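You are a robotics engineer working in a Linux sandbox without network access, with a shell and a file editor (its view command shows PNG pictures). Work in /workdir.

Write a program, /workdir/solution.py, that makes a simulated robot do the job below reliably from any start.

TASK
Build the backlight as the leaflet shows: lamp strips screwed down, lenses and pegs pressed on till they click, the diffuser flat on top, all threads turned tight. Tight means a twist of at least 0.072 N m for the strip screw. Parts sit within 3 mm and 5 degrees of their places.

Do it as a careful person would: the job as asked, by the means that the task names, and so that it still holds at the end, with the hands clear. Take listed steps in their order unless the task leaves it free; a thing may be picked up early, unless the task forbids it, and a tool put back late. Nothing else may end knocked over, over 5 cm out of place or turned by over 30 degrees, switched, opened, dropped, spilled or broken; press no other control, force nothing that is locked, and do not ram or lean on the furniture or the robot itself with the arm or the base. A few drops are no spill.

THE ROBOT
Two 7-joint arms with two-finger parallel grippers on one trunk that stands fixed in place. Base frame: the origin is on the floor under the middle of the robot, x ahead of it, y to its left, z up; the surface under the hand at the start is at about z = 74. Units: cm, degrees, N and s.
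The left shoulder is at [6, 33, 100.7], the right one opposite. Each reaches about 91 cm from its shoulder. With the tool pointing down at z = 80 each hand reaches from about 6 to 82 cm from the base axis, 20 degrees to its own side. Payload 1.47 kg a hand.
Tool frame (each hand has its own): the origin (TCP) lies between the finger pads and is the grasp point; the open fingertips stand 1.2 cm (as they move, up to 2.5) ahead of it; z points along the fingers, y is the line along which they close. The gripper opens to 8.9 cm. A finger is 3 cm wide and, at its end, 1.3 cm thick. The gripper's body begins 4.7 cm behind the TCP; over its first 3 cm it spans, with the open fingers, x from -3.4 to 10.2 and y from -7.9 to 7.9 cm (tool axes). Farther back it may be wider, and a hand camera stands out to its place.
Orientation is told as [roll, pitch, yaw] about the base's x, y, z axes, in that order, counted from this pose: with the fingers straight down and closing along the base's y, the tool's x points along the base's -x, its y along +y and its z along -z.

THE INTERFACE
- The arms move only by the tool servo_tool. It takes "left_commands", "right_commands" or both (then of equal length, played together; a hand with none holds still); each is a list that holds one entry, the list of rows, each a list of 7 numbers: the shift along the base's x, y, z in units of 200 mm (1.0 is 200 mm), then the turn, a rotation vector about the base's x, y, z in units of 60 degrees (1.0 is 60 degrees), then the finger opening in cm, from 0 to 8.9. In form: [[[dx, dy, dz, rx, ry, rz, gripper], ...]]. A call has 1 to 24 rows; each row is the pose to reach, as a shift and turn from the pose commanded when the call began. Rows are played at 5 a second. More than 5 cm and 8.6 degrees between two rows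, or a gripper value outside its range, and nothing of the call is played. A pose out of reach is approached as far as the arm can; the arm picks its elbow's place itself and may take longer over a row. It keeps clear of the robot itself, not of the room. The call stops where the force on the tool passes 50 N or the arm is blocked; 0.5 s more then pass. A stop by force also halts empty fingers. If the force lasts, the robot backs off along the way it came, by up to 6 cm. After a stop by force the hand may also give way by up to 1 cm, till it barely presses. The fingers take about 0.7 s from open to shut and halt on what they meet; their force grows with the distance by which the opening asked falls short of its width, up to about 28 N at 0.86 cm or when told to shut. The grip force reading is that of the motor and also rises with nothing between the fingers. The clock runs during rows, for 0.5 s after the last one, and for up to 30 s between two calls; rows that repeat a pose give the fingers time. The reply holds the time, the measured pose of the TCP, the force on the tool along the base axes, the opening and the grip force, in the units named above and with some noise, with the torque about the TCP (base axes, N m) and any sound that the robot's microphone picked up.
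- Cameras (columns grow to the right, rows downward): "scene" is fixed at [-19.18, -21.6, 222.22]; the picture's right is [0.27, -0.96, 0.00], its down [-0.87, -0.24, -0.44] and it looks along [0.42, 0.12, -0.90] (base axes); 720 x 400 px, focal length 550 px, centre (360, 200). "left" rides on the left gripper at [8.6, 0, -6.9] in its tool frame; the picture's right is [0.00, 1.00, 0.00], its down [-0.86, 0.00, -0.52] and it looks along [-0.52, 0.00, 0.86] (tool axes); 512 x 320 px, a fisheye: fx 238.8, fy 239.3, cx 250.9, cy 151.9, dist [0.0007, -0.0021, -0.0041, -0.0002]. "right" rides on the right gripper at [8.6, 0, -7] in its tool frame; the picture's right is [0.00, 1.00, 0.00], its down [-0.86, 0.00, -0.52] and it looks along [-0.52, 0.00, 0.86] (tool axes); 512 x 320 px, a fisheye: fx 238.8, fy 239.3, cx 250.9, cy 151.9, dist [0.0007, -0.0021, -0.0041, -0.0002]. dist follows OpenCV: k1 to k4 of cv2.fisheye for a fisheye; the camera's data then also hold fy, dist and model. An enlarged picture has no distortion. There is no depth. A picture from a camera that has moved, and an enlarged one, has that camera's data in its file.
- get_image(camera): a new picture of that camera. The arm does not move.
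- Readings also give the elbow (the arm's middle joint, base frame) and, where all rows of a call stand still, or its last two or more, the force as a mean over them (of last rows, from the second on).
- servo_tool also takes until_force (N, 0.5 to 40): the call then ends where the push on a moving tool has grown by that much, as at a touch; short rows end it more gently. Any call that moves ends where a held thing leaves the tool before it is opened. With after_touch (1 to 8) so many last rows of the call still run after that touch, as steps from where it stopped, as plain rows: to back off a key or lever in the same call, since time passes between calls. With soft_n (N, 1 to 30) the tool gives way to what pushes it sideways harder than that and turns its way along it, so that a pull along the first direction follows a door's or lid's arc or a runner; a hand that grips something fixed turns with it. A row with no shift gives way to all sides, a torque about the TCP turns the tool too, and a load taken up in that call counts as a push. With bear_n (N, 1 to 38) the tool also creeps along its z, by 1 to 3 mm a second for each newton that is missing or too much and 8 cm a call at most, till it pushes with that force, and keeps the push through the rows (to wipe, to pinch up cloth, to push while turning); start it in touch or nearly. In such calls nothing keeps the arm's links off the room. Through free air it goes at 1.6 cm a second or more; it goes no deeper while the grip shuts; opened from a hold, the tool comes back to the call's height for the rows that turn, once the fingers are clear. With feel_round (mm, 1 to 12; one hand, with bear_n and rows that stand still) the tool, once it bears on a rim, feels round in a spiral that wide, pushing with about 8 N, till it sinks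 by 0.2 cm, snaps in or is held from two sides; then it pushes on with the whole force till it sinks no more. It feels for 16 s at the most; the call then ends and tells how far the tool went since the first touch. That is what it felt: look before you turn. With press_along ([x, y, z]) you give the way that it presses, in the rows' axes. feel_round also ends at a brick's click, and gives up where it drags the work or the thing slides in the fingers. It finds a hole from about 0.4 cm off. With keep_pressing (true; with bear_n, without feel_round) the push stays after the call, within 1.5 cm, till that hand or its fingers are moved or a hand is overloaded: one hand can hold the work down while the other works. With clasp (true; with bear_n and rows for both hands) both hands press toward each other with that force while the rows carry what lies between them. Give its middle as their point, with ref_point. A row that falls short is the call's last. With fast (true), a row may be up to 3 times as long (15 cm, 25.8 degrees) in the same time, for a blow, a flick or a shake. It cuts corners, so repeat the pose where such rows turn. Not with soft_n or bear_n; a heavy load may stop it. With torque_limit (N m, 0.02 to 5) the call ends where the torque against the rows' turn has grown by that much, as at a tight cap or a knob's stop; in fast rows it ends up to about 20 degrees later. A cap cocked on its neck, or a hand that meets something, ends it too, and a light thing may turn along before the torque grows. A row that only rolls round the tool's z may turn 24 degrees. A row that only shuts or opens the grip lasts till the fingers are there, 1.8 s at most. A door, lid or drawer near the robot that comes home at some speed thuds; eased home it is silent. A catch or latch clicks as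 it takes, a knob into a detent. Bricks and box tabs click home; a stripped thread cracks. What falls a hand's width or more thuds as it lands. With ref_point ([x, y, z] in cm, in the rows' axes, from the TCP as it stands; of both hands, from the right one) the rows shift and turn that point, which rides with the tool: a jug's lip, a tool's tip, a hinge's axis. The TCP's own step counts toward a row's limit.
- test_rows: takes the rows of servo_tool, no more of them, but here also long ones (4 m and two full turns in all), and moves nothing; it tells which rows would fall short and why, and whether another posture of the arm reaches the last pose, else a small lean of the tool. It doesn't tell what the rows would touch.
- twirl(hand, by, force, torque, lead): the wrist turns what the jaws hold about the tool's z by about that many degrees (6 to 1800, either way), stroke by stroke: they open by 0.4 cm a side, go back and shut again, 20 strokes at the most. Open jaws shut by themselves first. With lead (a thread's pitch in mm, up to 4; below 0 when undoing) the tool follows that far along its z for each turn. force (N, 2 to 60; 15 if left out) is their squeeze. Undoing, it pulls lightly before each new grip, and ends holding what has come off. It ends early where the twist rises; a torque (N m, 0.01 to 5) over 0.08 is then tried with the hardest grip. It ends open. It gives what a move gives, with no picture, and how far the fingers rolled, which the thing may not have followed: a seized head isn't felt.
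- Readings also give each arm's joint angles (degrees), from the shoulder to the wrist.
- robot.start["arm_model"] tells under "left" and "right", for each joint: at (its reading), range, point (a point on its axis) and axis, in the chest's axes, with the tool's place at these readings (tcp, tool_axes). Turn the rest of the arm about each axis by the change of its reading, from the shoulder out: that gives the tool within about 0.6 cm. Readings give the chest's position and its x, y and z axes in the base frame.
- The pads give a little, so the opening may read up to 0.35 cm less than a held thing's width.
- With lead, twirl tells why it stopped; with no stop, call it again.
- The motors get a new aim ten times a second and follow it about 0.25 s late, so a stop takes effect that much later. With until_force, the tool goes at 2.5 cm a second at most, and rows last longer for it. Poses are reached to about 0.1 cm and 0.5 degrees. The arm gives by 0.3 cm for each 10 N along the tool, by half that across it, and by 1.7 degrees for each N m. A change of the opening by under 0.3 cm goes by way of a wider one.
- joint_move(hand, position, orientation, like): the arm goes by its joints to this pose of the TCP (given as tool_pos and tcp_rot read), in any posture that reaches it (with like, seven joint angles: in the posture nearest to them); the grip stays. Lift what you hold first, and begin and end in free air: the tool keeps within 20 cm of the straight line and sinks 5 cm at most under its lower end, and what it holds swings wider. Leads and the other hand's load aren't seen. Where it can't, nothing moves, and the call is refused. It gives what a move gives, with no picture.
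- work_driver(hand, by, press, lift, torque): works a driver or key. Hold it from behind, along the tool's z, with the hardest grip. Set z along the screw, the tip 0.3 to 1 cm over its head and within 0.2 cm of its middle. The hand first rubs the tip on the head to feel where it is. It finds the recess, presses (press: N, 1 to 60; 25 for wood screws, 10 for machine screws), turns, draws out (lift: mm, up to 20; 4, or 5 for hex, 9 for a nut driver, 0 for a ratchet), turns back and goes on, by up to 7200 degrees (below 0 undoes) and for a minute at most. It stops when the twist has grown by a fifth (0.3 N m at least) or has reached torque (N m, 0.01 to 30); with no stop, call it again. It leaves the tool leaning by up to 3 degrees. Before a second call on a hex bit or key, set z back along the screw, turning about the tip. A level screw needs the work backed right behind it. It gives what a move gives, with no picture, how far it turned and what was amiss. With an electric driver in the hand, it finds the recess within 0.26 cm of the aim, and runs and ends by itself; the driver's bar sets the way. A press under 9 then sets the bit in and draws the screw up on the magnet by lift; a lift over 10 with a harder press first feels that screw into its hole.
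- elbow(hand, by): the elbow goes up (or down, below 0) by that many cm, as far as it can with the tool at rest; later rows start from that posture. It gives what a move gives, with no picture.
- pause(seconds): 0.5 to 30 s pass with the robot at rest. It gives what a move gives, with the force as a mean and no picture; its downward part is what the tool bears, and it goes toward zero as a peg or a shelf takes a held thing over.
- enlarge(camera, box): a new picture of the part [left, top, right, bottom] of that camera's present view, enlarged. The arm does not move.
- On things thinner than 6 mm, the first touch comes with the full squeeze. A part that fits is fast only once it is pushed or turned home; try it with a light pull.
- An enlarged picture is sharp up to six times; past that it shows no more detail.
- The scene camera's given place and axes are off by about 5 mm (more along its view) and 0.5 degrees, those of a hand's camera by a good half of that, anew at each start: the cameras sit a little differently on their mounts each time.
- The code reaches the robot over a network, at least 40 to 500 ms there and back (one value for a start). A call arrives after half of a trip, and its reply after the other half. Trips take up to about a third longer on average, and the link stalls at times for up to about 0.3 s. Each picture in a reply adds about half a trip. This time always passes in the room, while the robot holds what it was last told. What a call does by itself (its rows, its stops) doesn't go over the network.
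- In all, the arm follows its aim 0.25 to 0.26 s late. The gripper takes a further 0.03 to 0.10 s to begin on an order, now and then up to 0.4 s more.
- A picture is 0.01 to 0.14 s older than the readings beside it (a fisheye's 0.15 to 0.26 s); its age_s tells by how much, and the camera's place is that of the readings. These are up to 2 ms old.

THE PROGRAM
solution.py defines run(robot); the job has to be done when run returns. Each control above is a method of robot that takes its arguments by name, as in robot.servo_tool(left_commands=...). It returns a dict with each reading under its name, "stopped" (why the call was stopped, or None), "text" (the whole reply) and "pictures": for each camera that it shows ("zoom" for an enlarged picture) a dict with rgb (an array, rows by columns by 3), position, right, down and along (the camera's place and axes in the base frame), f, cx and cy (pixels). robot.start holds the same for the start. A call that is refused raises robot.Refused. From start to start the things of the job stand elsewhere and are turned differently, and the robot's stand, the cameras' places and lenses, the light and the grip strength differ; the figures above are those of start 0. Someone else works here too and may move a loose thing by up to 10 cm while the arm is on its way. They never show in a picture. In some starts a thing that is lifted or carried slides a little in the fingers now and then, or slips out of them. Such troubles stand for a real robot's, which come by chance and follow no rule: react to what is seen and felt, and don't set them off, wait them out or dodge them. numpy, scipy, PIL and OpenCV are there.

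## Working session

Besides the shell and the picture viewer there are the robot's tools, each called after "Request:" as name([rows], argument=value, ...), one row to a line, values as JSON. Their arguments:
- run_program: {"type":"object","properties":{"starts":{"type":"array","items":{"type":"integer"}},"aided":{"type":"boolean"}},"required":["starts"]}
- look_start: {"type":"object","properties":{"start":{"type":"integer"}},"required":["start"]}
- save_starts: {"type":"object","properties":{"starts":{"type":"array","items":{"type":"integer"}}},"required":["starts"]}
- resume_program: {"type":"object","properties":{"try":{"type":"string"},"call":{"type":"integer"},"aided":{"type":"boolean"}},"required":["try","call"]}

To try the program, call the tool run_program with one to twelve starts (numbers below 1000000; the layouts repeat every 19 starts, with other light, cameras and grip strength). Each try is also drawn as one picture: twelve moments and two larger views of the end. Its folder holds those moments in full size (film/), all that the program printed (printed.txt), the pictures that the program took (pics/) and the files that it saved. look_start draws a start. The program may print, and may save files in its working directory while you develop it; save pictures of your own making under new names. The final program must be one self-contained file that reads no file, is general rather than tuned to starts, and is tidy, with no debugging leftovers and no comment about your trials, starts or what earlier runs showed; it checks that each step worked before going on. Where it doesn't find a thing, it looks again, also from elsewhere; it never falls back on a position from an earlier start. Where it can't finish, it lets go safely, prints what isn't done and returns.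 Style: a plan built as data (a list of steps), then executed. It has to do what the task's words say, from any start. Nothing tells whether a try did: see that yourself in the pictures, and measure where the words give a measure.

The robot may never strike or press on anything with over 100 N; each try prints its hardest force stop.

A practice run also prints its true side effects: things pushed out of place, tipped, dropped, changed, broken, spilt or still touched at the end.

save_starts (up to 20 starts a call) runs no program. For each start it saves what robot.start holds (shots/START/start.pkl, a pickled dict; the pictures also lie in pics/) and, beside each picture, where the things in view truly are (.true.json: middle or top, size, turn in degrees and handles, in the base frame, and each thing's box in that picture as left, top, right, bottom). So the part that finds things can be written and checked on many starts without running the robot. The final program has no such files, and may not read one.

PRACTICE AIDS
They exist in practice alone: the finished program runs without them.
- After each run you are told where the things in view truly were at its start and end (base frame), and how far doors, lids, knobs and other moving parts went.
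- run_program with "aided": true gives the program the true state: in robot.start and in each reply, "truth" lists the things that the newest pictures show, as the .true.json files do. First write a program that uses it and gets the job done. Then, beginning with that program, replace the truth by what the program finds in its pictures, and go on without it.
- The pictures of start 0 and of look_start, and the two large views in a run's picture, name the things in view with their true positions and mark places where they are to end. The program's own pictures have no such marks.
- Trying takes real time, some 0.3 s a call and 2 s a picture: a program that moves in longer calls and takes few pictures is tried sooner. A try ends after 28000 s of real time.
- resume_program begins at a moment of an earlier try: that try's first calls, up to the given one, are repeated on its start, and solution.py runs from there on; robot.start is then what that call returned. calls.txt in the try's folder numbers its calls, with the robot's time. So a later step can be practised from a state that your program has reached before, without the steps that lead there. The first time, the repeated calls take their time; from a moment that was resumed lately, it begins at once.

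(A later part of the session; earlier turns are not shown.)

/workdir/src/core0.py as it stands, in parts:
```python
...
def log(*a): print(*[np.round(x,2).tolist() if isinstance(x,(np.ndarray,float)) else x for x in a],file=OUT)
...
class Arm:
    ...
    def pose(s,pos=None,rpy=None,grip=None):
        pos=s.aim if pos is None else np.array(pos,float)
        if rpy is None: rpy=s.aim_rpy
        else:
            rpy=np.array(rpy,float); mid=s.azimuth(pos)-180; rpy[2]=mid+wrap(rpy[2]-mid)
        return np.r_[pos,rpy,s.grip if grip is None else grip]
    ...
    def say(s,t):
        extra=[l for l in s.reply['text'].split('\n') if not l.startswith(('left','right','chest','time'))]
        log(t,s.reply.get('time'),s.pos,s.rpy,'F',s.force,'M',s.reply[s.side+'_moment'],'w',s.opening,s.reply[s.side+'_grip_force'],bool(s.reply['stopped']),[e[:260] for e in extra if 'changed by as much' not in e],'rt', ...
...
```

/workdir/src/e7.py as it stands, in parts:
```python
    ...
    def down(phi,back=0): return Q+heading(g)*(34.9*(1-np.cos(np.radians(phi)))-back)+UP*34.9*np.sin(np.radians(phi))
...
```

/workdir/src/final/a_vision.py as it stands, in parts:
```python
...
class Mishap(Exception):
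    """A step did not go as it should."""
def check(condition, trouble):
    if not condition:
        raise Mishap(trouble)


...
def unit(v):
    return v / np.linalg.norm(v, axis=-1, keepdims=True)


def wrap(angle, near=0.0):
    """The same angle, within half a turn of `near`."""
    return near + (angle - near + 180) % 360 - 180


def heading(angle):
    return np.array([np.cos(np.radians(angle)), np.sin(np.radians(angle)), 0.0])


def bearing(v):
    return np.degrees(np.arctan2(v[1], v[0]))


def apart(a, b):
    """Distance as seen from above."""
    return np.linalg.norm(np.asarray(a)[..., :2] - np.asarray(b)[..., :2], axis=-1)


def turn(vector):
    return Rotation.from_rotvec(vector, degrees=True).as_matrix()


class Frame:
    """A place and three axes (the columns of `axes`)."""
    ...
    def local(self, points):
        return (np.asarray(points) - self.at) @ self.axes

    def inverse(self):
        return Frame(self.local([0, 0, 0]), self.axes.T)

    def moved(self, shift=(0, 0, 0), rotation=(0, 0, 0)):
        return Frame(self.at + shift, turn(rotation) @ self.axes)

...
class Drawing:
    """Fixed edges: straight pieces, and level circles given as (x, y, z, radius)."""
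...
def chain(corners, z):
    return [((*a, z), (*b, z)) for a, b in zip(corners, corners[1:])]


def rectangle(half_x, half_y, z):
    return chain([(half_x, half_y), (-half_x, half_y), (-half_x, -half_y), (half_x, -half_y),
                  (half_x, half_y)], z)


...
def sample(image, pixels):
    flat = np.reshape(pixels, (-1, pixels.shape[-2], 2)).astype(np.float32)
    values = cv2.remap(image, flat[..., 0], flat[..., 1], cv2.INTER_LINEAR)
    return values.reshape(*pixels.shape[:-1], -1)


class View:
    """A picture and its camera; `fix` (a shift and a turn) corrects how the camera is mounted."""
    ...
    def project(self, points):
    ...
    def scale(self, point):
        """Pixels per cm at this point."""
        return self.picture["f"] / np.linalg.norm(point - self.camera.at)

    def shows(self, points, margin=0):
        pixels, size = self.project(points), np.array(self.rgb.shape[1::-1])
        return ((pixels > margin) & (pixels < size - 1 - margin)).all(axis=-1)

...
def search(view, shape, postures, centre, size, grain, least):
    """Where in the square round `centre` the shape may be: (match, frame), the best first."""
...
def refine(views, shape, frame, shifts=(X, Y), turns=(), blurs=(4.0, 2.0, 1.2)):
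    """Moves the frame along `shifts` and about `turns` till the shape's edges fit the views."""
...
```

View /workdir/tmp/a.png

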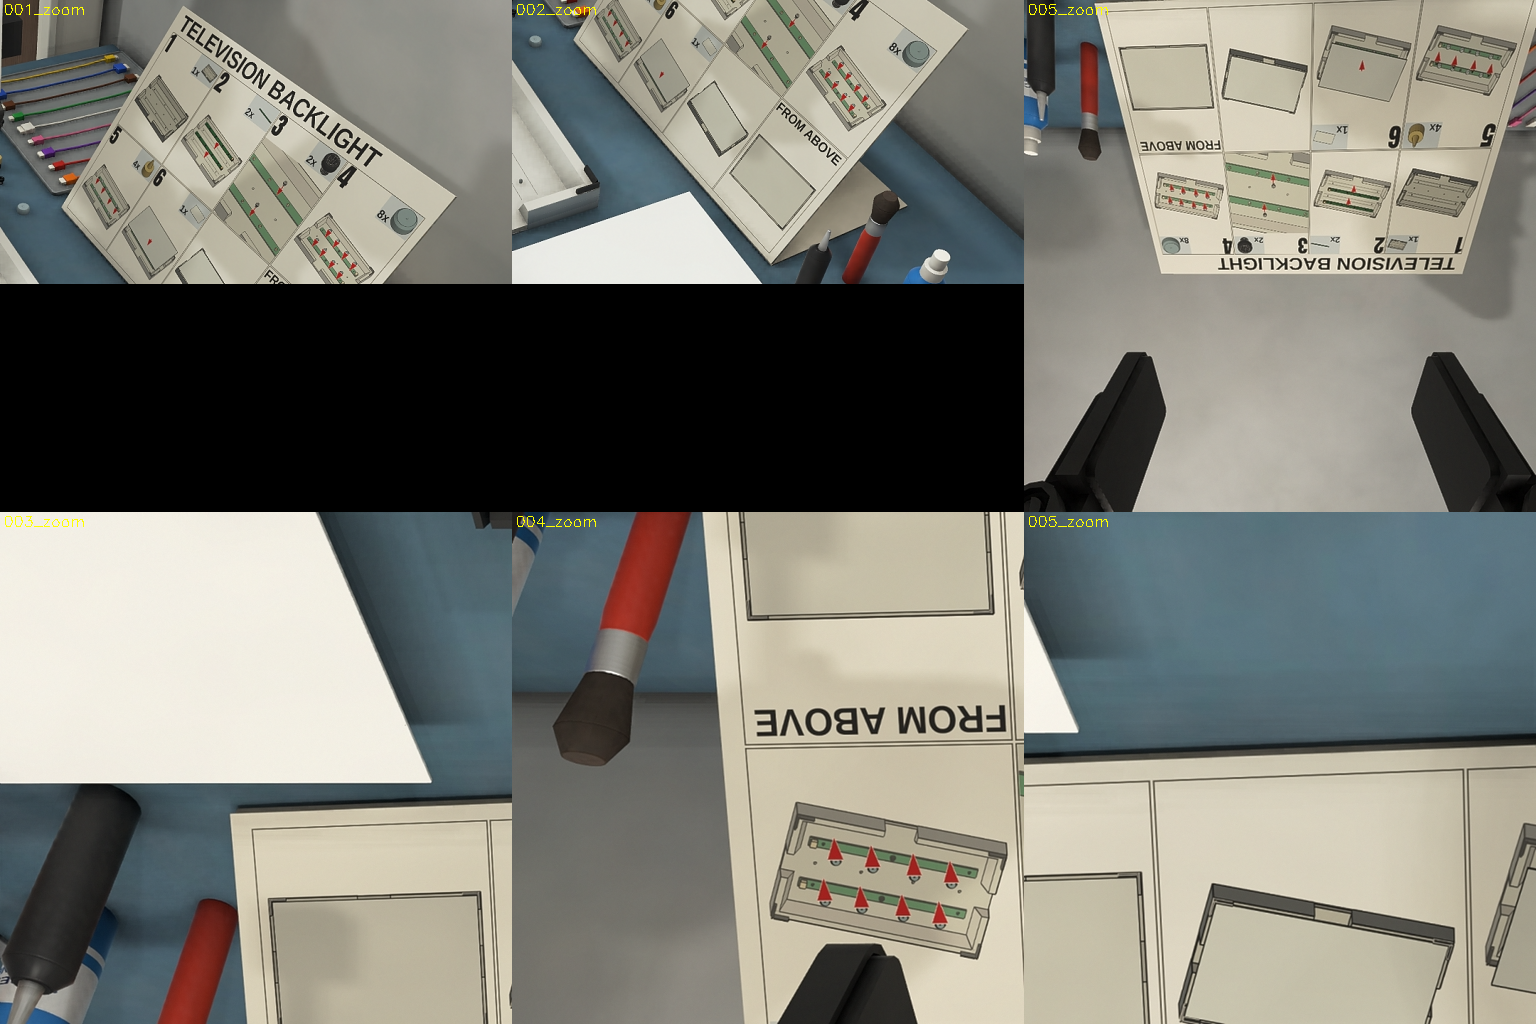

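```bash
cd /workdir && cat > src/final/b_things.py <<'E'
# ---------------------------------------------------------------- the things of the job

# The pan's frame lies on the middle of its floor; x runs toward the strips' connectors.
PAN_FLOOR, PAN_RIM, PAN_HALF = 0.95, 2.25, (18.05, 11.3)
LANES = (4.5, -4.5)
LEDS = (-10.0, -3.6, 3.6, 10.0)
PINS = (-13.2, 12.0)
PEG_HOLES = (-12.5, -4.5, 4.5, 12.5)
PAN_HOLES = [(0, y, 0) for y in LANES] + [(x, 0, 0) for x in PEG_HOLES]
STRIP_WIDTH, STRIP_TOP, LED_TOP = 1.8, 0.2, 0.46
DIFFUSER_HALF = (17.45, 10.7)


def rim(half_x, half_y, z):
    """A rectangle without the middles of its sides, where the pan has notches."""
    return [line for x in (half_x, -half_x) for y in (half_y, -half_y)
            for line in chain([(np.sign(x) * 2.5, y), (x, y), (x, np.sign(y) * 2.5)], z)]


PAN = Drawing(rim(*PAN_HALF, PAN_RIM) + rim(16.75, 10.04, PAN_RIM))
PAN_MARKS = Drawing(circles=[(*hole, 0.25) for hole in PAN_HOLES])
HOLE = Drawing(circles=[(0, 0, 0, 0.25)])
LED = Drawing(circles=[(0, 0, 0, 0.36)])
# The frames of a strip and of the diffuser lie on the middles of their upper faces.
STRIP = Drawing(rectangle(14.5, STRIP_WIDTH / 2, 0), [(x, 0, 0, 0.25) for x in (0, *PINS)]
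                + [(x, 0, LED_TOP - STRIP_TOP, 0.36) for x in LEDS])
DIFFUSER = Drawing(rectangle(*DIFFUSER_HALF, 0))


class Part(Turned):
    """A sort of small part. Its frame lies on its axis, in the middle of its widest piece."""

    def __init__(self, name, profile, tint, brightness, bite, mark, mark_z, seat_z):
        r, h = np.array(profile).T
        body = h[r == r.max()]
        super().__init__(np.c_[r, h - body.mean()])
        self.name, self.radius, self.foot = name, r.max(), body.mean()
        self.half_body = np.ptp(body) / 2
        self.tint, self.brightness = tint, brightness  # log of red and of blue to green; green
        self.bite = bite  # how far the fingertips reach past the frame
        self.mark, self.mark_z = mark, mark_z  # what shows where it goes, and how high in the pan
        self.seat_z = seat_z + self.foot  # the height of its frame in the pan when it is home

    def likeness(self, view, frame):
        """The match of the edges, less what is wrong with the colour."""
        spots = [share * self.radius * heading(a) for share in (0.3, 0.55, 0.8)
                 for a in range(0, 360, 30)]
        colour = np.median(sample(view.rgb, view.project(frame(spots))), axis=0)
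        red, green, blue = np.log(colour + 10)
        low, high = np.log(np.add(self.brightness, 10))
        wrong = apart([red - green, blue - green], self.tint) + max(0, low - green, green - high)
        return view.match(self, frame) - 3 * max(0, wrong - 0.13)


LENS = Part("lens", [(0, 0), (0.88, 0), (0.88, 0.68), (0.745, 0.86), (0, 0.86)],
            tint=(-0.09, 0.0), brightness=(70, 255), bite=0.08,
            mark=LED, mark_z=LED_TOP, seat_z=STRIP_TOP)
PEG = Part("peg", [(0, 0), (0.25, 0), (0.25, 0.6), (0.65, 0.6), (0.65, 1.5), (0.29, 1.5),
                   (0.07, 2.8), (0, 2.8)],
           tint=(0.11, -0.39), brightness=(50, 255), bite=0.25,
           mark=HOLE, mark_z=0, seat_z=-0.6)
SCREW = Part("screw", [(0, 0), (0.25, 0), (0.25, 0.65), (0.44, 0.65), (0.44, 1.0), (0.35, 1.1),
                       (0.28, 1.1), (0, 1.1)],
             tint=(-0.02, 0.02), brightness=(0, 75), bite=0.22,
             mark=HOLE, mark_z=STRIP_TOP, seat_z=STRIP_TOP - 0.65)


def spun(first, last, step):
    return [turn(Z * angle) for angle in np.arange(first, last, step)]


UPRIGHT = [np.eye(3)]
LEANING = [axes @ turn(Y * 20) for axes in spun(0, 360, 45)]
LYING = [axes @ turn(Y * 90) for axes in spun(0, 360, 20)]


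E
cat > src/final/c_arm.py <<'E'
# ---------------------------------------------------------------- an arm

OPEN = 8.9
FINGER_HALF_WIDTH, FINGER_THICKNESS = 1.6, 0.9
FLIP = np.diag([1.0, -1.0, -1.0])


def tip_length(opening):
    """How far the fingertips stand ahead of the TCP."""
    return 5.5 * np.sqrt(1 - ((opening - 1.8) / 11) ** 2) - 3.0


def downward(at, yaw):
    """The tool pointing down, with its camera on the side toward `yaw`."""
    return Frame(at, turn(Z * yaw) @ FLIP)


class Arm:
    """Moves one arm. A pose is x, y, z, roll, pitch and a yaw that counts the wrist's windings."""

    WRIST_RANGE = 155  # either way, with the tool pointing down

    def __init__(self, robot, side):
        self.robot, self.side, self.sign = robot, side, 1 if side == "left" else -1
        self.shoulder = np.array([6.0, 33.0 * self.sign, 100.7])
        self.fix = np.zeros(6)  # the correction of its camera's mounting
        self.winding = 0  # where the yaw's range is centred, counted from straight outward
        self.grip = OPEN
        self.load = self.held = None  # the shape in the fingers, and its frame in the tool's
        self.clicked = False
        self.read(robot.start)
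        self.eye = View(robot.get_image(camera=side)["pictures"][side])
        self.eye.camera = self.tool.inverse() @ self.eye.camera

    def read(self, reply):
        self.reply = reply  #D
        at, angles, joints, self.opening = (
            reply[f"{self.side}_{name}"] for name in ("tool_pos", "tcp_rot", "joint angles", "opening"))
        turned = Rotation.from_euler("xyz", angles, degrees=True).as_matrix()
        self.tool = Frame(at, turned @ np.diag([-1.0, 1.0, -1.0]))
        self.pose = self.pose_of(self.tool, self.sign * joints[6])
        self.clicked |= "heard: snap" in reply["text"]

    def outward(self, point):
        return bearing(point - self.shoulder)

    def pose_of(self, tool, winding=None):
        roll, pitch, yaw = Rotation.from_matrix(tool.axes @ FLIP).as_euler("xyz", degrees=True)
        middle = self.outward(tool.at) + (self.winding if winding is None else winding)
        return np.r_[tool.at, roll, pitch, wrap(yaw, middle)]

    def margin(self, *points):
        """By how much the worst of these points lies within the reach of the upright tool."""
        distance = apart(points, self.shoulder)
        return min(distance.min() - 23, 71 - distance.max())

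    def can_face(self, tool):
        return abs(wrap(tool.yaw - self.outward(tool.at))) < self.WRIST_RANGE

    def rows(self, poses):
        turns = Rotation.from_euler("xyz", np.array(poses)[:, 3:], degrees=True)
        turns = turns * Rotation.from_euler("xyz", self.pose[3:], degrees=True).inv()
        shifts = np.array(poses)[:, :3] - self.pose[:3]
        rows = np.c_[shifts / 20, turns.as_rotvec(degrees=True) / 60, [self.grip] * len(poses)]
        return {f"{self.side}_commands": [rows.tolist()]}

    def servo(self, poses, **options):
        """Plays one call; tells whether it ended at the force or the torque that was asked."""
        try:
            reply = self.robot.servo_tool(**self.rows(poses), **options)
        except self.robot.Refused as refusal:
            raise Mishap(f"the {self.side} arm's move was refused: {refusal}")
        self.read(reply)
        self.say(options) if options or reply["stopped"] or "heard" in reply["text"] else None  #D
        if self.load and self.opening < self.grip + 0.2:
            self.load = None
            raise Mishap(f"the {self.side} hand lost what it held")
        check(not reply["stopped"] or "asked" in reply["stopped"], reply["stopped"])
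        return bool(reply["stopped"])

    def follow(self, stops, step=4.5, swing=8.0, rest=1, **options):
        """Goes through these poses; tells whether it ended early, as `options` ask."""
        while True:
            poses = [self.pose]
            for stop in stops:
                change = stop - poses[-1]
                count = max(0.5, np.linalg.norm(change[:3]) / step, abs(change[3:]).sum() / swing)
                poses += list(np.linspace(poses[-1], stop, int(np.ceil(count)) + 1)[1:])
            poses = poses[1:] + poses[-1:] * rest
            batch, stops = (poses, []) if len(poses) <= 24 else (poses[:20], poses[20:len(poses) - rest])
            if self.servo(batch, **options):
                return True
            miss = batch[-1] - self.pose
            check(np.linalg.norm(miss[:3]) < 2 and abs(wrap(miss[3:])).max() < 20,
                  f"the {self.side} arm fell short")
            if not stops:
                return False

    def move(self, *tools, **options):
        return self.follow([self.pose_of(tool) for tool in tools], **options)

    def shift(self, vector, **options):
        return self.follow([self.pose + np.r_[vector, 0, 0, 0]], **options)

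    def route(self, tool, height):
        """Up to `height` at least, across without coming close to the shoulder, and down."""
        end = self.pose_of(tool)
        start, over = self.pose.copy(), end.copy()
        start[2] = over[2] = max(start[2], end[2], height)
        middle = (start + over) / 2
        wanted = min(32, apart([start, over], self.shoulder).mean())
        middle[:3] += heading(self.outward(middle[:3])) * max(0, wanted - apart(middle, self.shoulder))
        return [start, middle, over, end]

    def travel(self, tool, height, grip=None):
        self.grip = self.grip if grip is None else grip
        self.follow(self.route(tool, height), rest=2)

    def reaches(self, *tools):
        """Asks the robot whether the arm can go to the first pose and on through the others."""
        stops = [self.pose, *self.route(tools[0], 0), *map(self.pose_of, tools[1:])]
        poses = [pose for a, b in zip(stops, stops[1:]) for pose in np.linspace(a, b, 4)[1:]]
        reply = self.robot.test_rows(**self.rows(poses))
        log("   test", reply["text"][:300]) if "would fall short" in reply["text"] else None  #D
        return "would fall short" not in reply["text"]

    def settle(self, tool, within=0.05):
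        """Creeps onto the pose, since the joints stick a little."""
        for _ in range(6):
            miss = self.pose_of(tool) - self.pose
            if np.linalg.norm(miss * [1, 1, 0.5, 0.05, 0.05, 0.1]) < within:
                break
            self.follow([self.pose + 0.6 * miss], rest=0)
        log("   settled", _, self.pose_of(tool) - self.pose)  #D
        check(np.linalg.norm(tool.at - self.tool.at) < 0.25, f"the {self.side} arm is held up")

    def set_grip(self, opening):
        self.grip = opening
        self.servo([self.pose] * 3)

    def grasp(self, shape, frame, width):
        """Shuts on the thing at `frame`, which the fingers then centre."""
        self.held = self.tool.inverse() @ frame
        self.held.at[1] = 0
        self.set_grip(max(0, width - 1.0))
        log("   grasp", self.opening, width, self.held.at)  #D
        if abs(self.opening - width) > 0.2:
            self.release(width + 1.0)
            raise Mishap("the fingers did not shut on the thing as they should")
        self.load = shape

    def release(self, opening):
        self.load = None
        self.set_grip(opening)

    def zoom(self, point, size):
        """An enlarged picture of about `size` cm round the point."""
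        point = self.tool.local(point)
        middle, half = self.eye.project(point), max(16, size * self.eye.scale(point) / 2)
        limits = np.tile(self.eye.rgb.shape[1::-1], 2)
        box = np.rint(np.r_[middle - half, middle + half].clip(0, limits)).astype(int)
        check((box[2:] - box[:2]).min() > 10, "the place to look at is out of sight")
        reply = self.robot.enlarge(camera=self.side, box=box.tolist())
        return View(reply["pictures"]["zoom"], self.fix)

    def peer(self, point, distance):
        """Brings the camera straight over the point, with the wrist at a comfortable place."""
        def effort(yaw):
            wrist = point - 11 * heading(yaw)
            return (max(0, abs(apart(wrist, self.shoulder) - 47) - 9) + max(0, 30 - wrist[0])
                    + abs(yaw - self.pose[5]) / 60)

        yaw = min(self.outward(point) + np.arange(-120, 121, 15), key=effort)
        axes = turn(Z * yaw) @ turn(Y * -19) @ FLIP
        tool = Frame(point + Z * distance - axes @ self.eye.camera.at, axes)
        self.travel(tool, tool.at[2], None if self.load else OPEN)

    def park(self):
        spot = self.shoulder + [24, 22 * self.sign, 0]
        self.travel(downward(spot, self.outward(spot)), 0)


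E
cat > src/final/d_job.py <<'E'
# ---------------------------------------------------------------- the workplace

@dataclass
class Sighting:
    shape: object
    frame: Frame
    likeness: float
    blocked: list = field(default_factory=list)  # the yaws at which the fingers met something


def sight(view, shape, frame, size, least, postures=UPRIGHT):
    """The shape's frame in the square round where it is expected, or None."""
    grain = 1.6 / view.scale(frame.at)
    found = search(view, shape, [axes @ frame.axes for axes in postures], frame.at, size, grain, 0.2)
    fits = [refine([view], shape, guess, turns=[Z] * (len(postures) > 1), blurs=(2.0, 1.2))
            for _, guess in found[:3]]
    best = max(fits, key=lambda fit: view.match(shape, fit), default=None)
    note("sight", [view], shape, best, frame)  #D
    return best if best and view.match(shape, best) > least else None


def crossing(views, points):
    """The point nearest to the lines of sight from each view through its point."""
    across = [np.eye(3) - np.outer(ray, ray)
              for ray in (unit(point - view.camera.at) for view, point in zip(views, points))]
    return np.linalg.solve(sum(across), sum(a @ point for a, point in zip(across, points)))


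class Bench:
    """Knows where things are, and finds them."""

    def __init__(self, robot):
        self.robot = robot
        self.left, self.right = self.arms = Arm(robot, "left"), Arm(robot, "right")
        self.active = None
        self.table = 74.0
        self.pan = None
        self.wanted = {STRIP: len(LANES), SCREW: len(LANES), LENS: len(LANES) * len(LEDS),
                       PEG: len(PEG_HOLES)}
        self.fitted = []  # shapes, with their places in the pan
        self.sightings, self.mistaken, self.surveys = [], [], 0

    @property
    def clear_height(self):
        """The height of the TCP at which the fingers and their load pass over everything."""
        return self.table + 8.5

    def use(self, arm):
        """Parks the other arm, if that one was at work."""
        for other in self.arms:
            if other is not arm and self.active in (other, None):
                other.park()
        self.active = arm
        return arm

    def arm_for(self, *points):
        """The arm that reaches these points best; the one at work, if it does so easily."""
        return max(self.arms, key=lambda arm: min(arm.margin(*points), 5) + (arm is self.active))

    def look_down(self, point, distance, size):
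        """A picture from straight above, by a hand that is empty."""
        arm = self.arm_for(point)
        arm = self.use(self.other(arm) if arm.load else arm)
        arm.peer(point, distance)
        return arm.zoom(point, size)

    def other(self, arm):
        return self.left if arm is self.right else self.right

    def find_pan(self):
        """Finds the pan's rim in a wide view, then its holes in a close one."""
        middle = self.pan.at if self.pan else np.array([42, -12, self.table + PAN_FLOOR])
        for offset in (0, 0, 0), (0, -16, 0), (0, 16, 0), (-8, 0, 0), (10, 0, 0):
            view = self.look_down(middle + offset, 36, 46)
            pan = search(view, PAN, spun(-135, -44, 2), middle + offset, 36, 0.25, 0.25)
            if pan:
                pan = refine([view], PAN, pan[0][1], turns=[Z], blurs=(2.0, 1.2))
                note("pan", [view], PAN, pan)  #D
                if view.match(PAN, pan) > 0.5:
                    view = self.active.zoom(pan.at, 26)
                    self.pan = sight(view, PAN_MARKS, pan, 1.2, 0.3, spun(-1, 1.1, 0.5)) or pan
                    return view
        raise Mishap("the pan was not found")

    def feel_floor(self):
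        """Takes the heights from a touch on the pan's floor."""
        arm = self.use(self.arm_for(self.pan.at))
        arm.travel(downward(self.pan.at + Z * 4.5, arm.outward(self.pan.at)), self.clear_height, 0)
        check(arm.shift(Z * -4, step=0.2, until_force=3), "the pan's floor was not felt")
        floor = arm.tool.at[2] - tip_length(arm.opening)
        log("floor", floor)  #D
        arm.shift(Z * 5)
        self.table, self.pan.at[2] = floor - PAN_FLOOR, floor

    def calibrate(self, arm):
        """Corrects the mounting of the arm's camera by the pan's holes, seen from several sides."""
        self.use(arm)
        middle, seen = self.pan([-5, 0, 0]), []
        for height, side in (18, 0), (9, 100), (9, 0), (9, -100):
            arm.travel(downward(middle + Z * height, arm.outward(middle) + side), 0, OPEN)
            view = arm.zoom(middle, 17)
            for hole in PAN_HOLES:
                if view.shows(self.pan(hole), margin=30):
                    found = sight(view, HOLE, Frame(self.pan(hole)), 2.4, 0.6)
                    seen += [(view, hole, view.project(found.at))] if found else []
        check(len(seen) >= 12, f"the {arm.side} camera saw too few of the pan's holes")

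        def pan_of(x):
            return self.pan.moved([x[6], x[7], 0], Z * x[8])

        def misfits(x):
            errors = [(View(view.picture, x[:6]).project(pan_of(x)(hole)) - pixel)
                      / view.scale(middle) / 0.02 for view, hole, pixel in seen]
            return np.r_[np.ravel(errors), x[:6] / 0.4]

        fit = least_squares(misfits, least_squares(misfits, np.zeros(9)).x, loss="cauchy")
        log("calibrated", arm.side, len(seen), fit.x, np.sort(abs(fit.fun))[[len(fit.fun) // 2, -5, -1]] * 0.02)  #D
        check(np.median(abs(fit.fun)) < 2, f"the {arm.side} camera's pictures disagree")
        arm.fix, self.pan = fit.x[:6], pan_of(fit.x)

    def is_taken(self, shape, point):
        """Whether what is seen there is a fitted part, or something that was mistaken for one."""
        known = [(fitted, self.pan(place)) for fitted, place in self.fitted] + self.mistaken
        return any(other is shape and apart(point, at) < (3 if shape is STRIP else 0.8)
                   for other, at in known)

    def remember(self, shape, frame, likeness):
        twins = [s for s in self.sightings if s.shape is shape and apart(s.frame.at, frame.at) < 1.3]
        if not self.is_taken(shape, frame.at) and all(likeness > s.likeness for s in twins):
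            self.sightings = [s for s in self.sightings if s not in twins]
            self.sightings.append(Sighting(shape, frame, likeness))

    def scan(self, spot):
        """Looks for loose things round a spot of the table."""
        spot = np.r_[spot[:2], self.table]
        view = self.look_down(spot, 32, 27)
        if self.wanted[STRIP]:
            for match, frame in search(view, STRIP, spun(0, 360, 1.5), spot + Z * 1.7, 26, 0.14, 0.4):
                self.remember(STRIP, frame, match)
        for part in (part for part in (SCREW, LENS, PEG) if self.wanted[part]):
            for tile in [spot + [x, y, 0.2 + part.foot] for x in (-10, 0, 10) for y in (-10, 0, 10)]:
                for postures, doubt in (UPRIGHT, 0.0), (LYING, 0.15):
                    for match, frame in search(view, part, postures, tile, 10.2, 0.06, 0.5):
                        likeness = (match + part.likeness(view, frame)) / 2 - doubt
                        if likeness > 0.4 and self.left.margin(frame.at) > 0 or \
                                likeness > 0.4 and self.right.margin(frame.at) > 0:
                            self.remember(part, frame, likeness)

    def survey(self):
        """Scans all of the table that the hands reach, from other places each time."""
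        shift = [(0, 0), (-4, 8), (3, -8)][self.surveys % 3]
        self.surveys += 1
        self.sightings, self.mistaken = [], []
        for spot in ((33, 36), (59, 36), (59, 13), (33, 13), (33, -10), (59, -10), (59, -33), (33, -33)):
            self.scan(np.add(spot, shift))
        report(self)  #D

    def next_sighting(self, shape):
        """Of the likeliest sightings: one in the pan, where it is in the way, or the leftmost."""
        def likeliest():
            ranked = sorted((s for s in self.sightings if s.shape is shape), key=lambda s: -s.likeness)
            return [s for s in ranked[:self.wanted[shape]] if s.likeness > ranked[0].likeness - 0.3]

        if not likeliest():
            self.survey()
        check(likeliest(), "no loose one was found")
        return max(likeliest(), key=lambda s: (self.in_pan(s.frame.at), s.frame.at[1]))

    def in_pan(self, point):
        return bool((abs(self.pan.local(point)[:2]) < PAN_HALF).all())

    def forget(self, sighting):
        self.sightings = [s for s in self.sightings if s.shape is not sighting.shape
                          or apart(s.frame.at, sighting.frame.at) > 1.3]

    def confirm(self, sighting, frame):
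        """Notes where the thing is now; if it isn't there, it is not to be looked for there again."""
        if frame is None:
            self.forget(sighting)
            self.mistaken.append((sighting.shape, sighting.frame.at))
            raise Mishap("it is not where it was seen")
        sighting.frame = frame
        return frame


E
python3 - <<'E'
import pickle
for f in ['/workdir/runs/012_start4/out.txt','/workdir/runs/014_start4/out.txt']:
    print(open(f).read()[:3800]); print('=====')
E
```

```text
twirl 111.8 [46.81, -6.04, 78.37] [0.0, 0.0, -232.4] F [-0.3, 0.2, -0.6] M [0.0, 0.01, 0.02] w 0.02 22.8 True ['fingers rolled: 0.0', 'strokes: 0', 'stopped: the jaws are shut, and hold nothing'] rt 127.12
  settle 2 [0.04, 0.03, -0.03]
down 124.6 [35.76, 27.67, 77.23] [0.2, -0.2, -90.0] F [0.0, 0.1, -0.2] M [-0.01, -0.01, -0.02] w 3.22 0.1 False [] rt 147.75
grip 126.3 [35.76, 27.68, 77.23] [0.2, -0.2, -90.0] F [-0.5, -0.3, -0.1] M [0.01, 0.02, 0.0] w 1.8 23.9 False [] rt 150.38
[0.03, 0.03, 2.53]
up 127.8 [35.95, 27.68, 83.25] [0.2, -0.2, -90.0] F [-0.9, 0.3, -0.9] M [-0.01, 0.01, 0.05] w 1.8 23.7 False [] rt 153.01
led 37.9 -2.64 0.38
  settle 1 [-0.01, 0.02, 0.02]
over 135.8 [37.91, -2.69, 78.48] [0.1, 0.1, -90.0] F [0.4, 0.0, 0.2] M [-0.04, -0.01, 0.0] w 1.8 24.2 False [] rt 171.41
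touch 138.5 [37.88, -2.63, 77.93] [0.1, 0.1, -90.0] F [0.9, 1.0, 0.3] M [0.0, 0.0, 0.02] w 1.8 24.1 True ['heard: snap'] rt 178.71
bear6 140.8 [37.88, -2.64, 77.93] [0.1, 0.2, -90.0] F [-1.7, 2.9, 7.0] M [0.04, 0.05, 0.02] w 1.8 24.1 False [] rt 185.7
bear12 143.2 [37.9, -2.65, 77.92] [0.1, 0.2, -90.0] F [-3.3, 5.0, 11.3] M [0.09, 0.05, -0.02] w 1.8 24.0 False [] rt 192.41
bear18 145.6 [37.92, -2.68, 77.88] [0.2, 0.2, -90.0] F [-4.1, 5.7, 17.6] M [0.21, 0.1, 0.02] w 1.8 23.8 False [] rt 198.39
bear25 147.9 [37.95, -2.73, 77.76] [0.3, 0.3, -90.0] F [-6.4, 8.9, 26.5] M [0.25, 0.18, 0.01] w 1.8 24.7 False [] rt 205.5
  settle 2 [0.0, 0.03, 0.1]
down 161.9 [30.4, 16.77, 77.6] [-0.3, -0.2, -90.1] F [-0.6, 0.3, 0.6] M [0.01, 0.02, 0.02] w 2.56 0.0 False [] rt 239.39
grip 163.6 [30.41, 16.76, 77.6] [-0.3, -0.2, -90.1] F [0.1, -0.3, -1.2] M [0.01, 0.0, -0.01] w 1.29 24.5 False [] rt 242.35
[0.05, 0.0, 2.4]
up 165.1 [30.33, 16.9, 83.68] [-0.3, -0.2, -90.1] F [0.6, -0.6, 0.5] M [-0.01, -0.01, 0.0] w 1.29 24.1 False [] rt 245.37
hole 42.38 -1.7 0.53
  settle 2 [-0.02, 0.02, -0.02]
over 173.7 [42.4, -1.77, 78.52] [0.1, 0.1, -90.1] F [0.4, -0.1, 0.0] M [0.03, 0.0, -0.04] w 1.29 24.2 False [] rt 270.13
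touch 176.0 [42.41, -1.71, 77.98] [0.1, 0.1, -90.1] F [-0.1, 0.5, -0.2] M [0.01, 0.03, 0.01] w 1.29 24.3 True [] rt 277.6
bear6 178.3 [42.41, -1.72, 77.81] [0.0, 0.3, -90.1] F [-3.2, 4.8, 6.8] M [0.12, 0.14, 0.02] w 1.29 24.5 False [] rt 285.45
bear12 180.6 [42.43, -1.75, 77.47] [0.2, 0.3, -90.1] F [-4.7, 4.6, 12.1] M [0.15, 0.13, -0.01] w 1.29 24.3 False ['heard: snap'] rt 293.28
bear18 182.9 [42.45, -1.77, 77.42] [0.1, 0.2, -90.2] F [-6.4, 6.2, 17.9] M [0.12, 0.24, -0.02] w 1.29 24.3 False [] rt 304.24
bear25 185.2 [42.8, -2.13, 77.42] [0.6, -0.1, -90.2] F [-2.4, 3.3, 24.1] M [0.15, 0.21, -0.02] w 1.29 24.2 False [] rt 314.75

=====
  settle 1 [0.0, 0.03, 0.0]
down 65.5 [59.2, 12.17, 77.12] [0.0, -0.1, -117.2] F [-0.6, 0.7, 0.7] M [-0.01, 0.02, -0.03] w 2.2 0.0 False [] rt 24.96
grip 67.3 [59.21, 12.18, 77.13] [0.0, -0.1, -117.2] F [0.9, -0.3, 0.6] M [-0.01, 0.01, 0.04] w 0.86 22.2 False [] rt 28.97
[0.02, -0.02, 2.51]
up 68.8 [59.1, 12.01, 83.05] [0.1, -0.1, -117.2] F [-0.5, -0.8, 0.1] M [0.01, 0.01, 0.0] w 0.86 21.8 False [] rt 32.95
shole 46.77 -5.99 0.51
  settle 4 [0.03, 0.01, 0.06]
over 83.8 [46.74, -6.02, 78.39] [0.2, -0.3, -90.2] F [-0.3, -0.1, 0.2] M [-0.01, 0.0, -0.01] w 0.86 21.5 False [] rt 69.34
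touch 85.3 [46.77, -5.94, 77.97] [0.1, -0.2, -90.2] F [1.5, 0.4, -3.7] M [0.04, -0.03, 0.02] w 0.86 21.5 True [] rt 74.07
    [{'centre': [46.8, -6.2, 75.7], 'yaw': 26.0, 'tilt': 0, 'foot_top_z': [75.1, 76.2]}, {'centre': [64.7, 24.6, 75.3], 'yaw': -156.0, 'tilt': 0, 'foot_top_z': [74.8, 75.9]}]
twirl 148.6 [46.82, -5.9, 77.97] [-0.2, 0.8, -290.2] F [-0.2, 1.3, -0.3] M [-0.03, 0.0, 0.01] w 1.5 0.2 False ['fingers rolled: 910.0', 'strokes: 7'] rt 209.79
    [{'centre': [46.8, -5.9, 75.3], 'yaw': -130.0, 'tilt': 0, 'foot_top_z': [74.7, 75.8]}, {'centre': [64.7, 24.6, 75.3], 'yaw': -156.0, 'tilt': 0, 'foot_top_z': [74.8, 75.9]}]
strip 151.2 [46.87, -5.92, 77.64] [-0.1, 0.8, -290.2] F [0.3, -0.3, 1.0] M [-0.01, 0.01, -0.03] w 1.5 0.1 True [] rt 215.95
up 152.6 [46.87, -5.91, 77.65] [-0.2, 0.8, -290.2] F [0.8, 0.4, 0.0] M [-0.01, 0.01, 0.01] w 1.5 0.0 False [] rt 219.03
twirl 181.2 [46.8, -5.91, 77.73] [-0.8, 0.8, -330.4] F [0.4, 0.3, 0.3] M [0.0, 0.02, 0.03] w 1.55 0.0 False ['fingers rolled: 400.0', 'strokes: 4'] rt 285.89
    [{'centre': [46.9, -5.9, 75.2], 'yaw': -170.0, 'tilt': 0, 'foot_top_z': [74.6, 75.7]}, {'centre': [64.7, 24.6, 75.3], 'yaw': -156.0, 'tilt': 0, 'foot_top_z': [74.8, 75.9]}]
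twirl 208.9 [46.87, -5.86, 77.68] [-1.1, -0.2, -370.7] F [1.0, 0.6, 0.0] M [0.01, 0.03, 0.02] w 1.45 0.0 False ['fingers rolled: 400.0', 'strokes: 3'] rt 358.48
    [{'centre': [46.8, -5.9, 75.1], 'yaw': 148.0, 'tilt': 0, 'foot_top_z': [74.5, 75.6]}, {'centre': [64.7, 24.6, 75.3], 'yaw': -156.0, 'tilt': 0, 'foot_top_z': [74.8, 75.9]}]
twirl 235.6 [46.85, -5.8, 77.65] [-0.9, -0.5, -410.8] F [0.5, 0.6, 0.3] M [0.02, -0.03, 0.01] w 1.45 0.3 False ['fingers rolled: 400.0', 'strokes: 3'] rt 437.09
    [{'centre': [46.8, -5.8, 75.0], 'yaw': 106.0, 'tilt': 0, 'foot_top_z': [74.4, 75.5]}, {'centre': [64.7, 24.6, 75.3], 'yaw': -156.0, 'tilt': 0, 'foot_top_z': [74.8, 75.9]}]
twirl 280.9 [46.82, -5.73, 77.67] [0.6, 0.8, -248.6] F [-0.3, -0.1, 0.0] M [0.02, 0.0, 0.0] w 1.45 0.0 True ['fingers rolled: 360.0', 'strokes: 5', 'stopped: the twist at the wrist rose to the torque asked for'] rt 536.68
    [{'centre': [46.8, -5.8, 74.9], 'yaw': -117.0, 'tilt': 0, 'foot_top_z': [74.4, 75.5]}, {'centre': [64.7, 24.6, 75.3], 'yaw': -156.0, 'tilt': 0, 'foot_top_z': [74.8, 75.9]}]
back 283.1 [46.85, -5.67, 77.69] [-0.1, 0.0, -250.1] F [-0.4, 0.9, 0.3] M [0.03, -0.01, 0.0] w 1.45 0.0 False [] rt 541.62
shut 285.1 [46.81, -5.68, 77.69] [0.0, 0.0, -250.1] F [-1.1, -1.1, -0.8] M [-0.01, -0.03, 0.0] w 0.87 27.9 False [] rt 544.22
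more 286.4 [46.84, -5.67, 77.69] [-0.1, 0.0, -265.0] F [0.8, 1.1, 0.9] M [0.07, -0.04, 0.02] w 0.87 27.5 False [] rt 547.27
more 287.8 [46.84, -5.72, 77.69] [-0.1, -0.2, -280.1] F [1.2, 0.7, -0.4] M [0.03, 0.01, 0.04] w 0.87 27.4 False [] rt 550.32
    [{'centre': [46.8, -5.8, 74.9], 'yaw': -117.0, 'tilt': 0, 'foot_top_z': [74.4, 75.5]}, {'centre': [64.7, 24.6, 75.3], 'yaw': -156.0, 'tilt': 0, 'foot_top_z': [74.8, 75.9]}]
more 289.8 [46.84, -5.72, 77.66] [-0.1, -0.3, -294.9] F [0.8, 0.5, 1.0] M [0.02, -0.03, 0.0] w 0.87 27.9 False [] rt 556.59
more 291.1 [46.82, -5.76, 77.66] [-0.2, 0.0, -309.9] F [-0.3, 0.8, 0.7] M [0.09, 0.01, -0.03] w 0.87 27.8 False [] rt 559.61
   
=====
```

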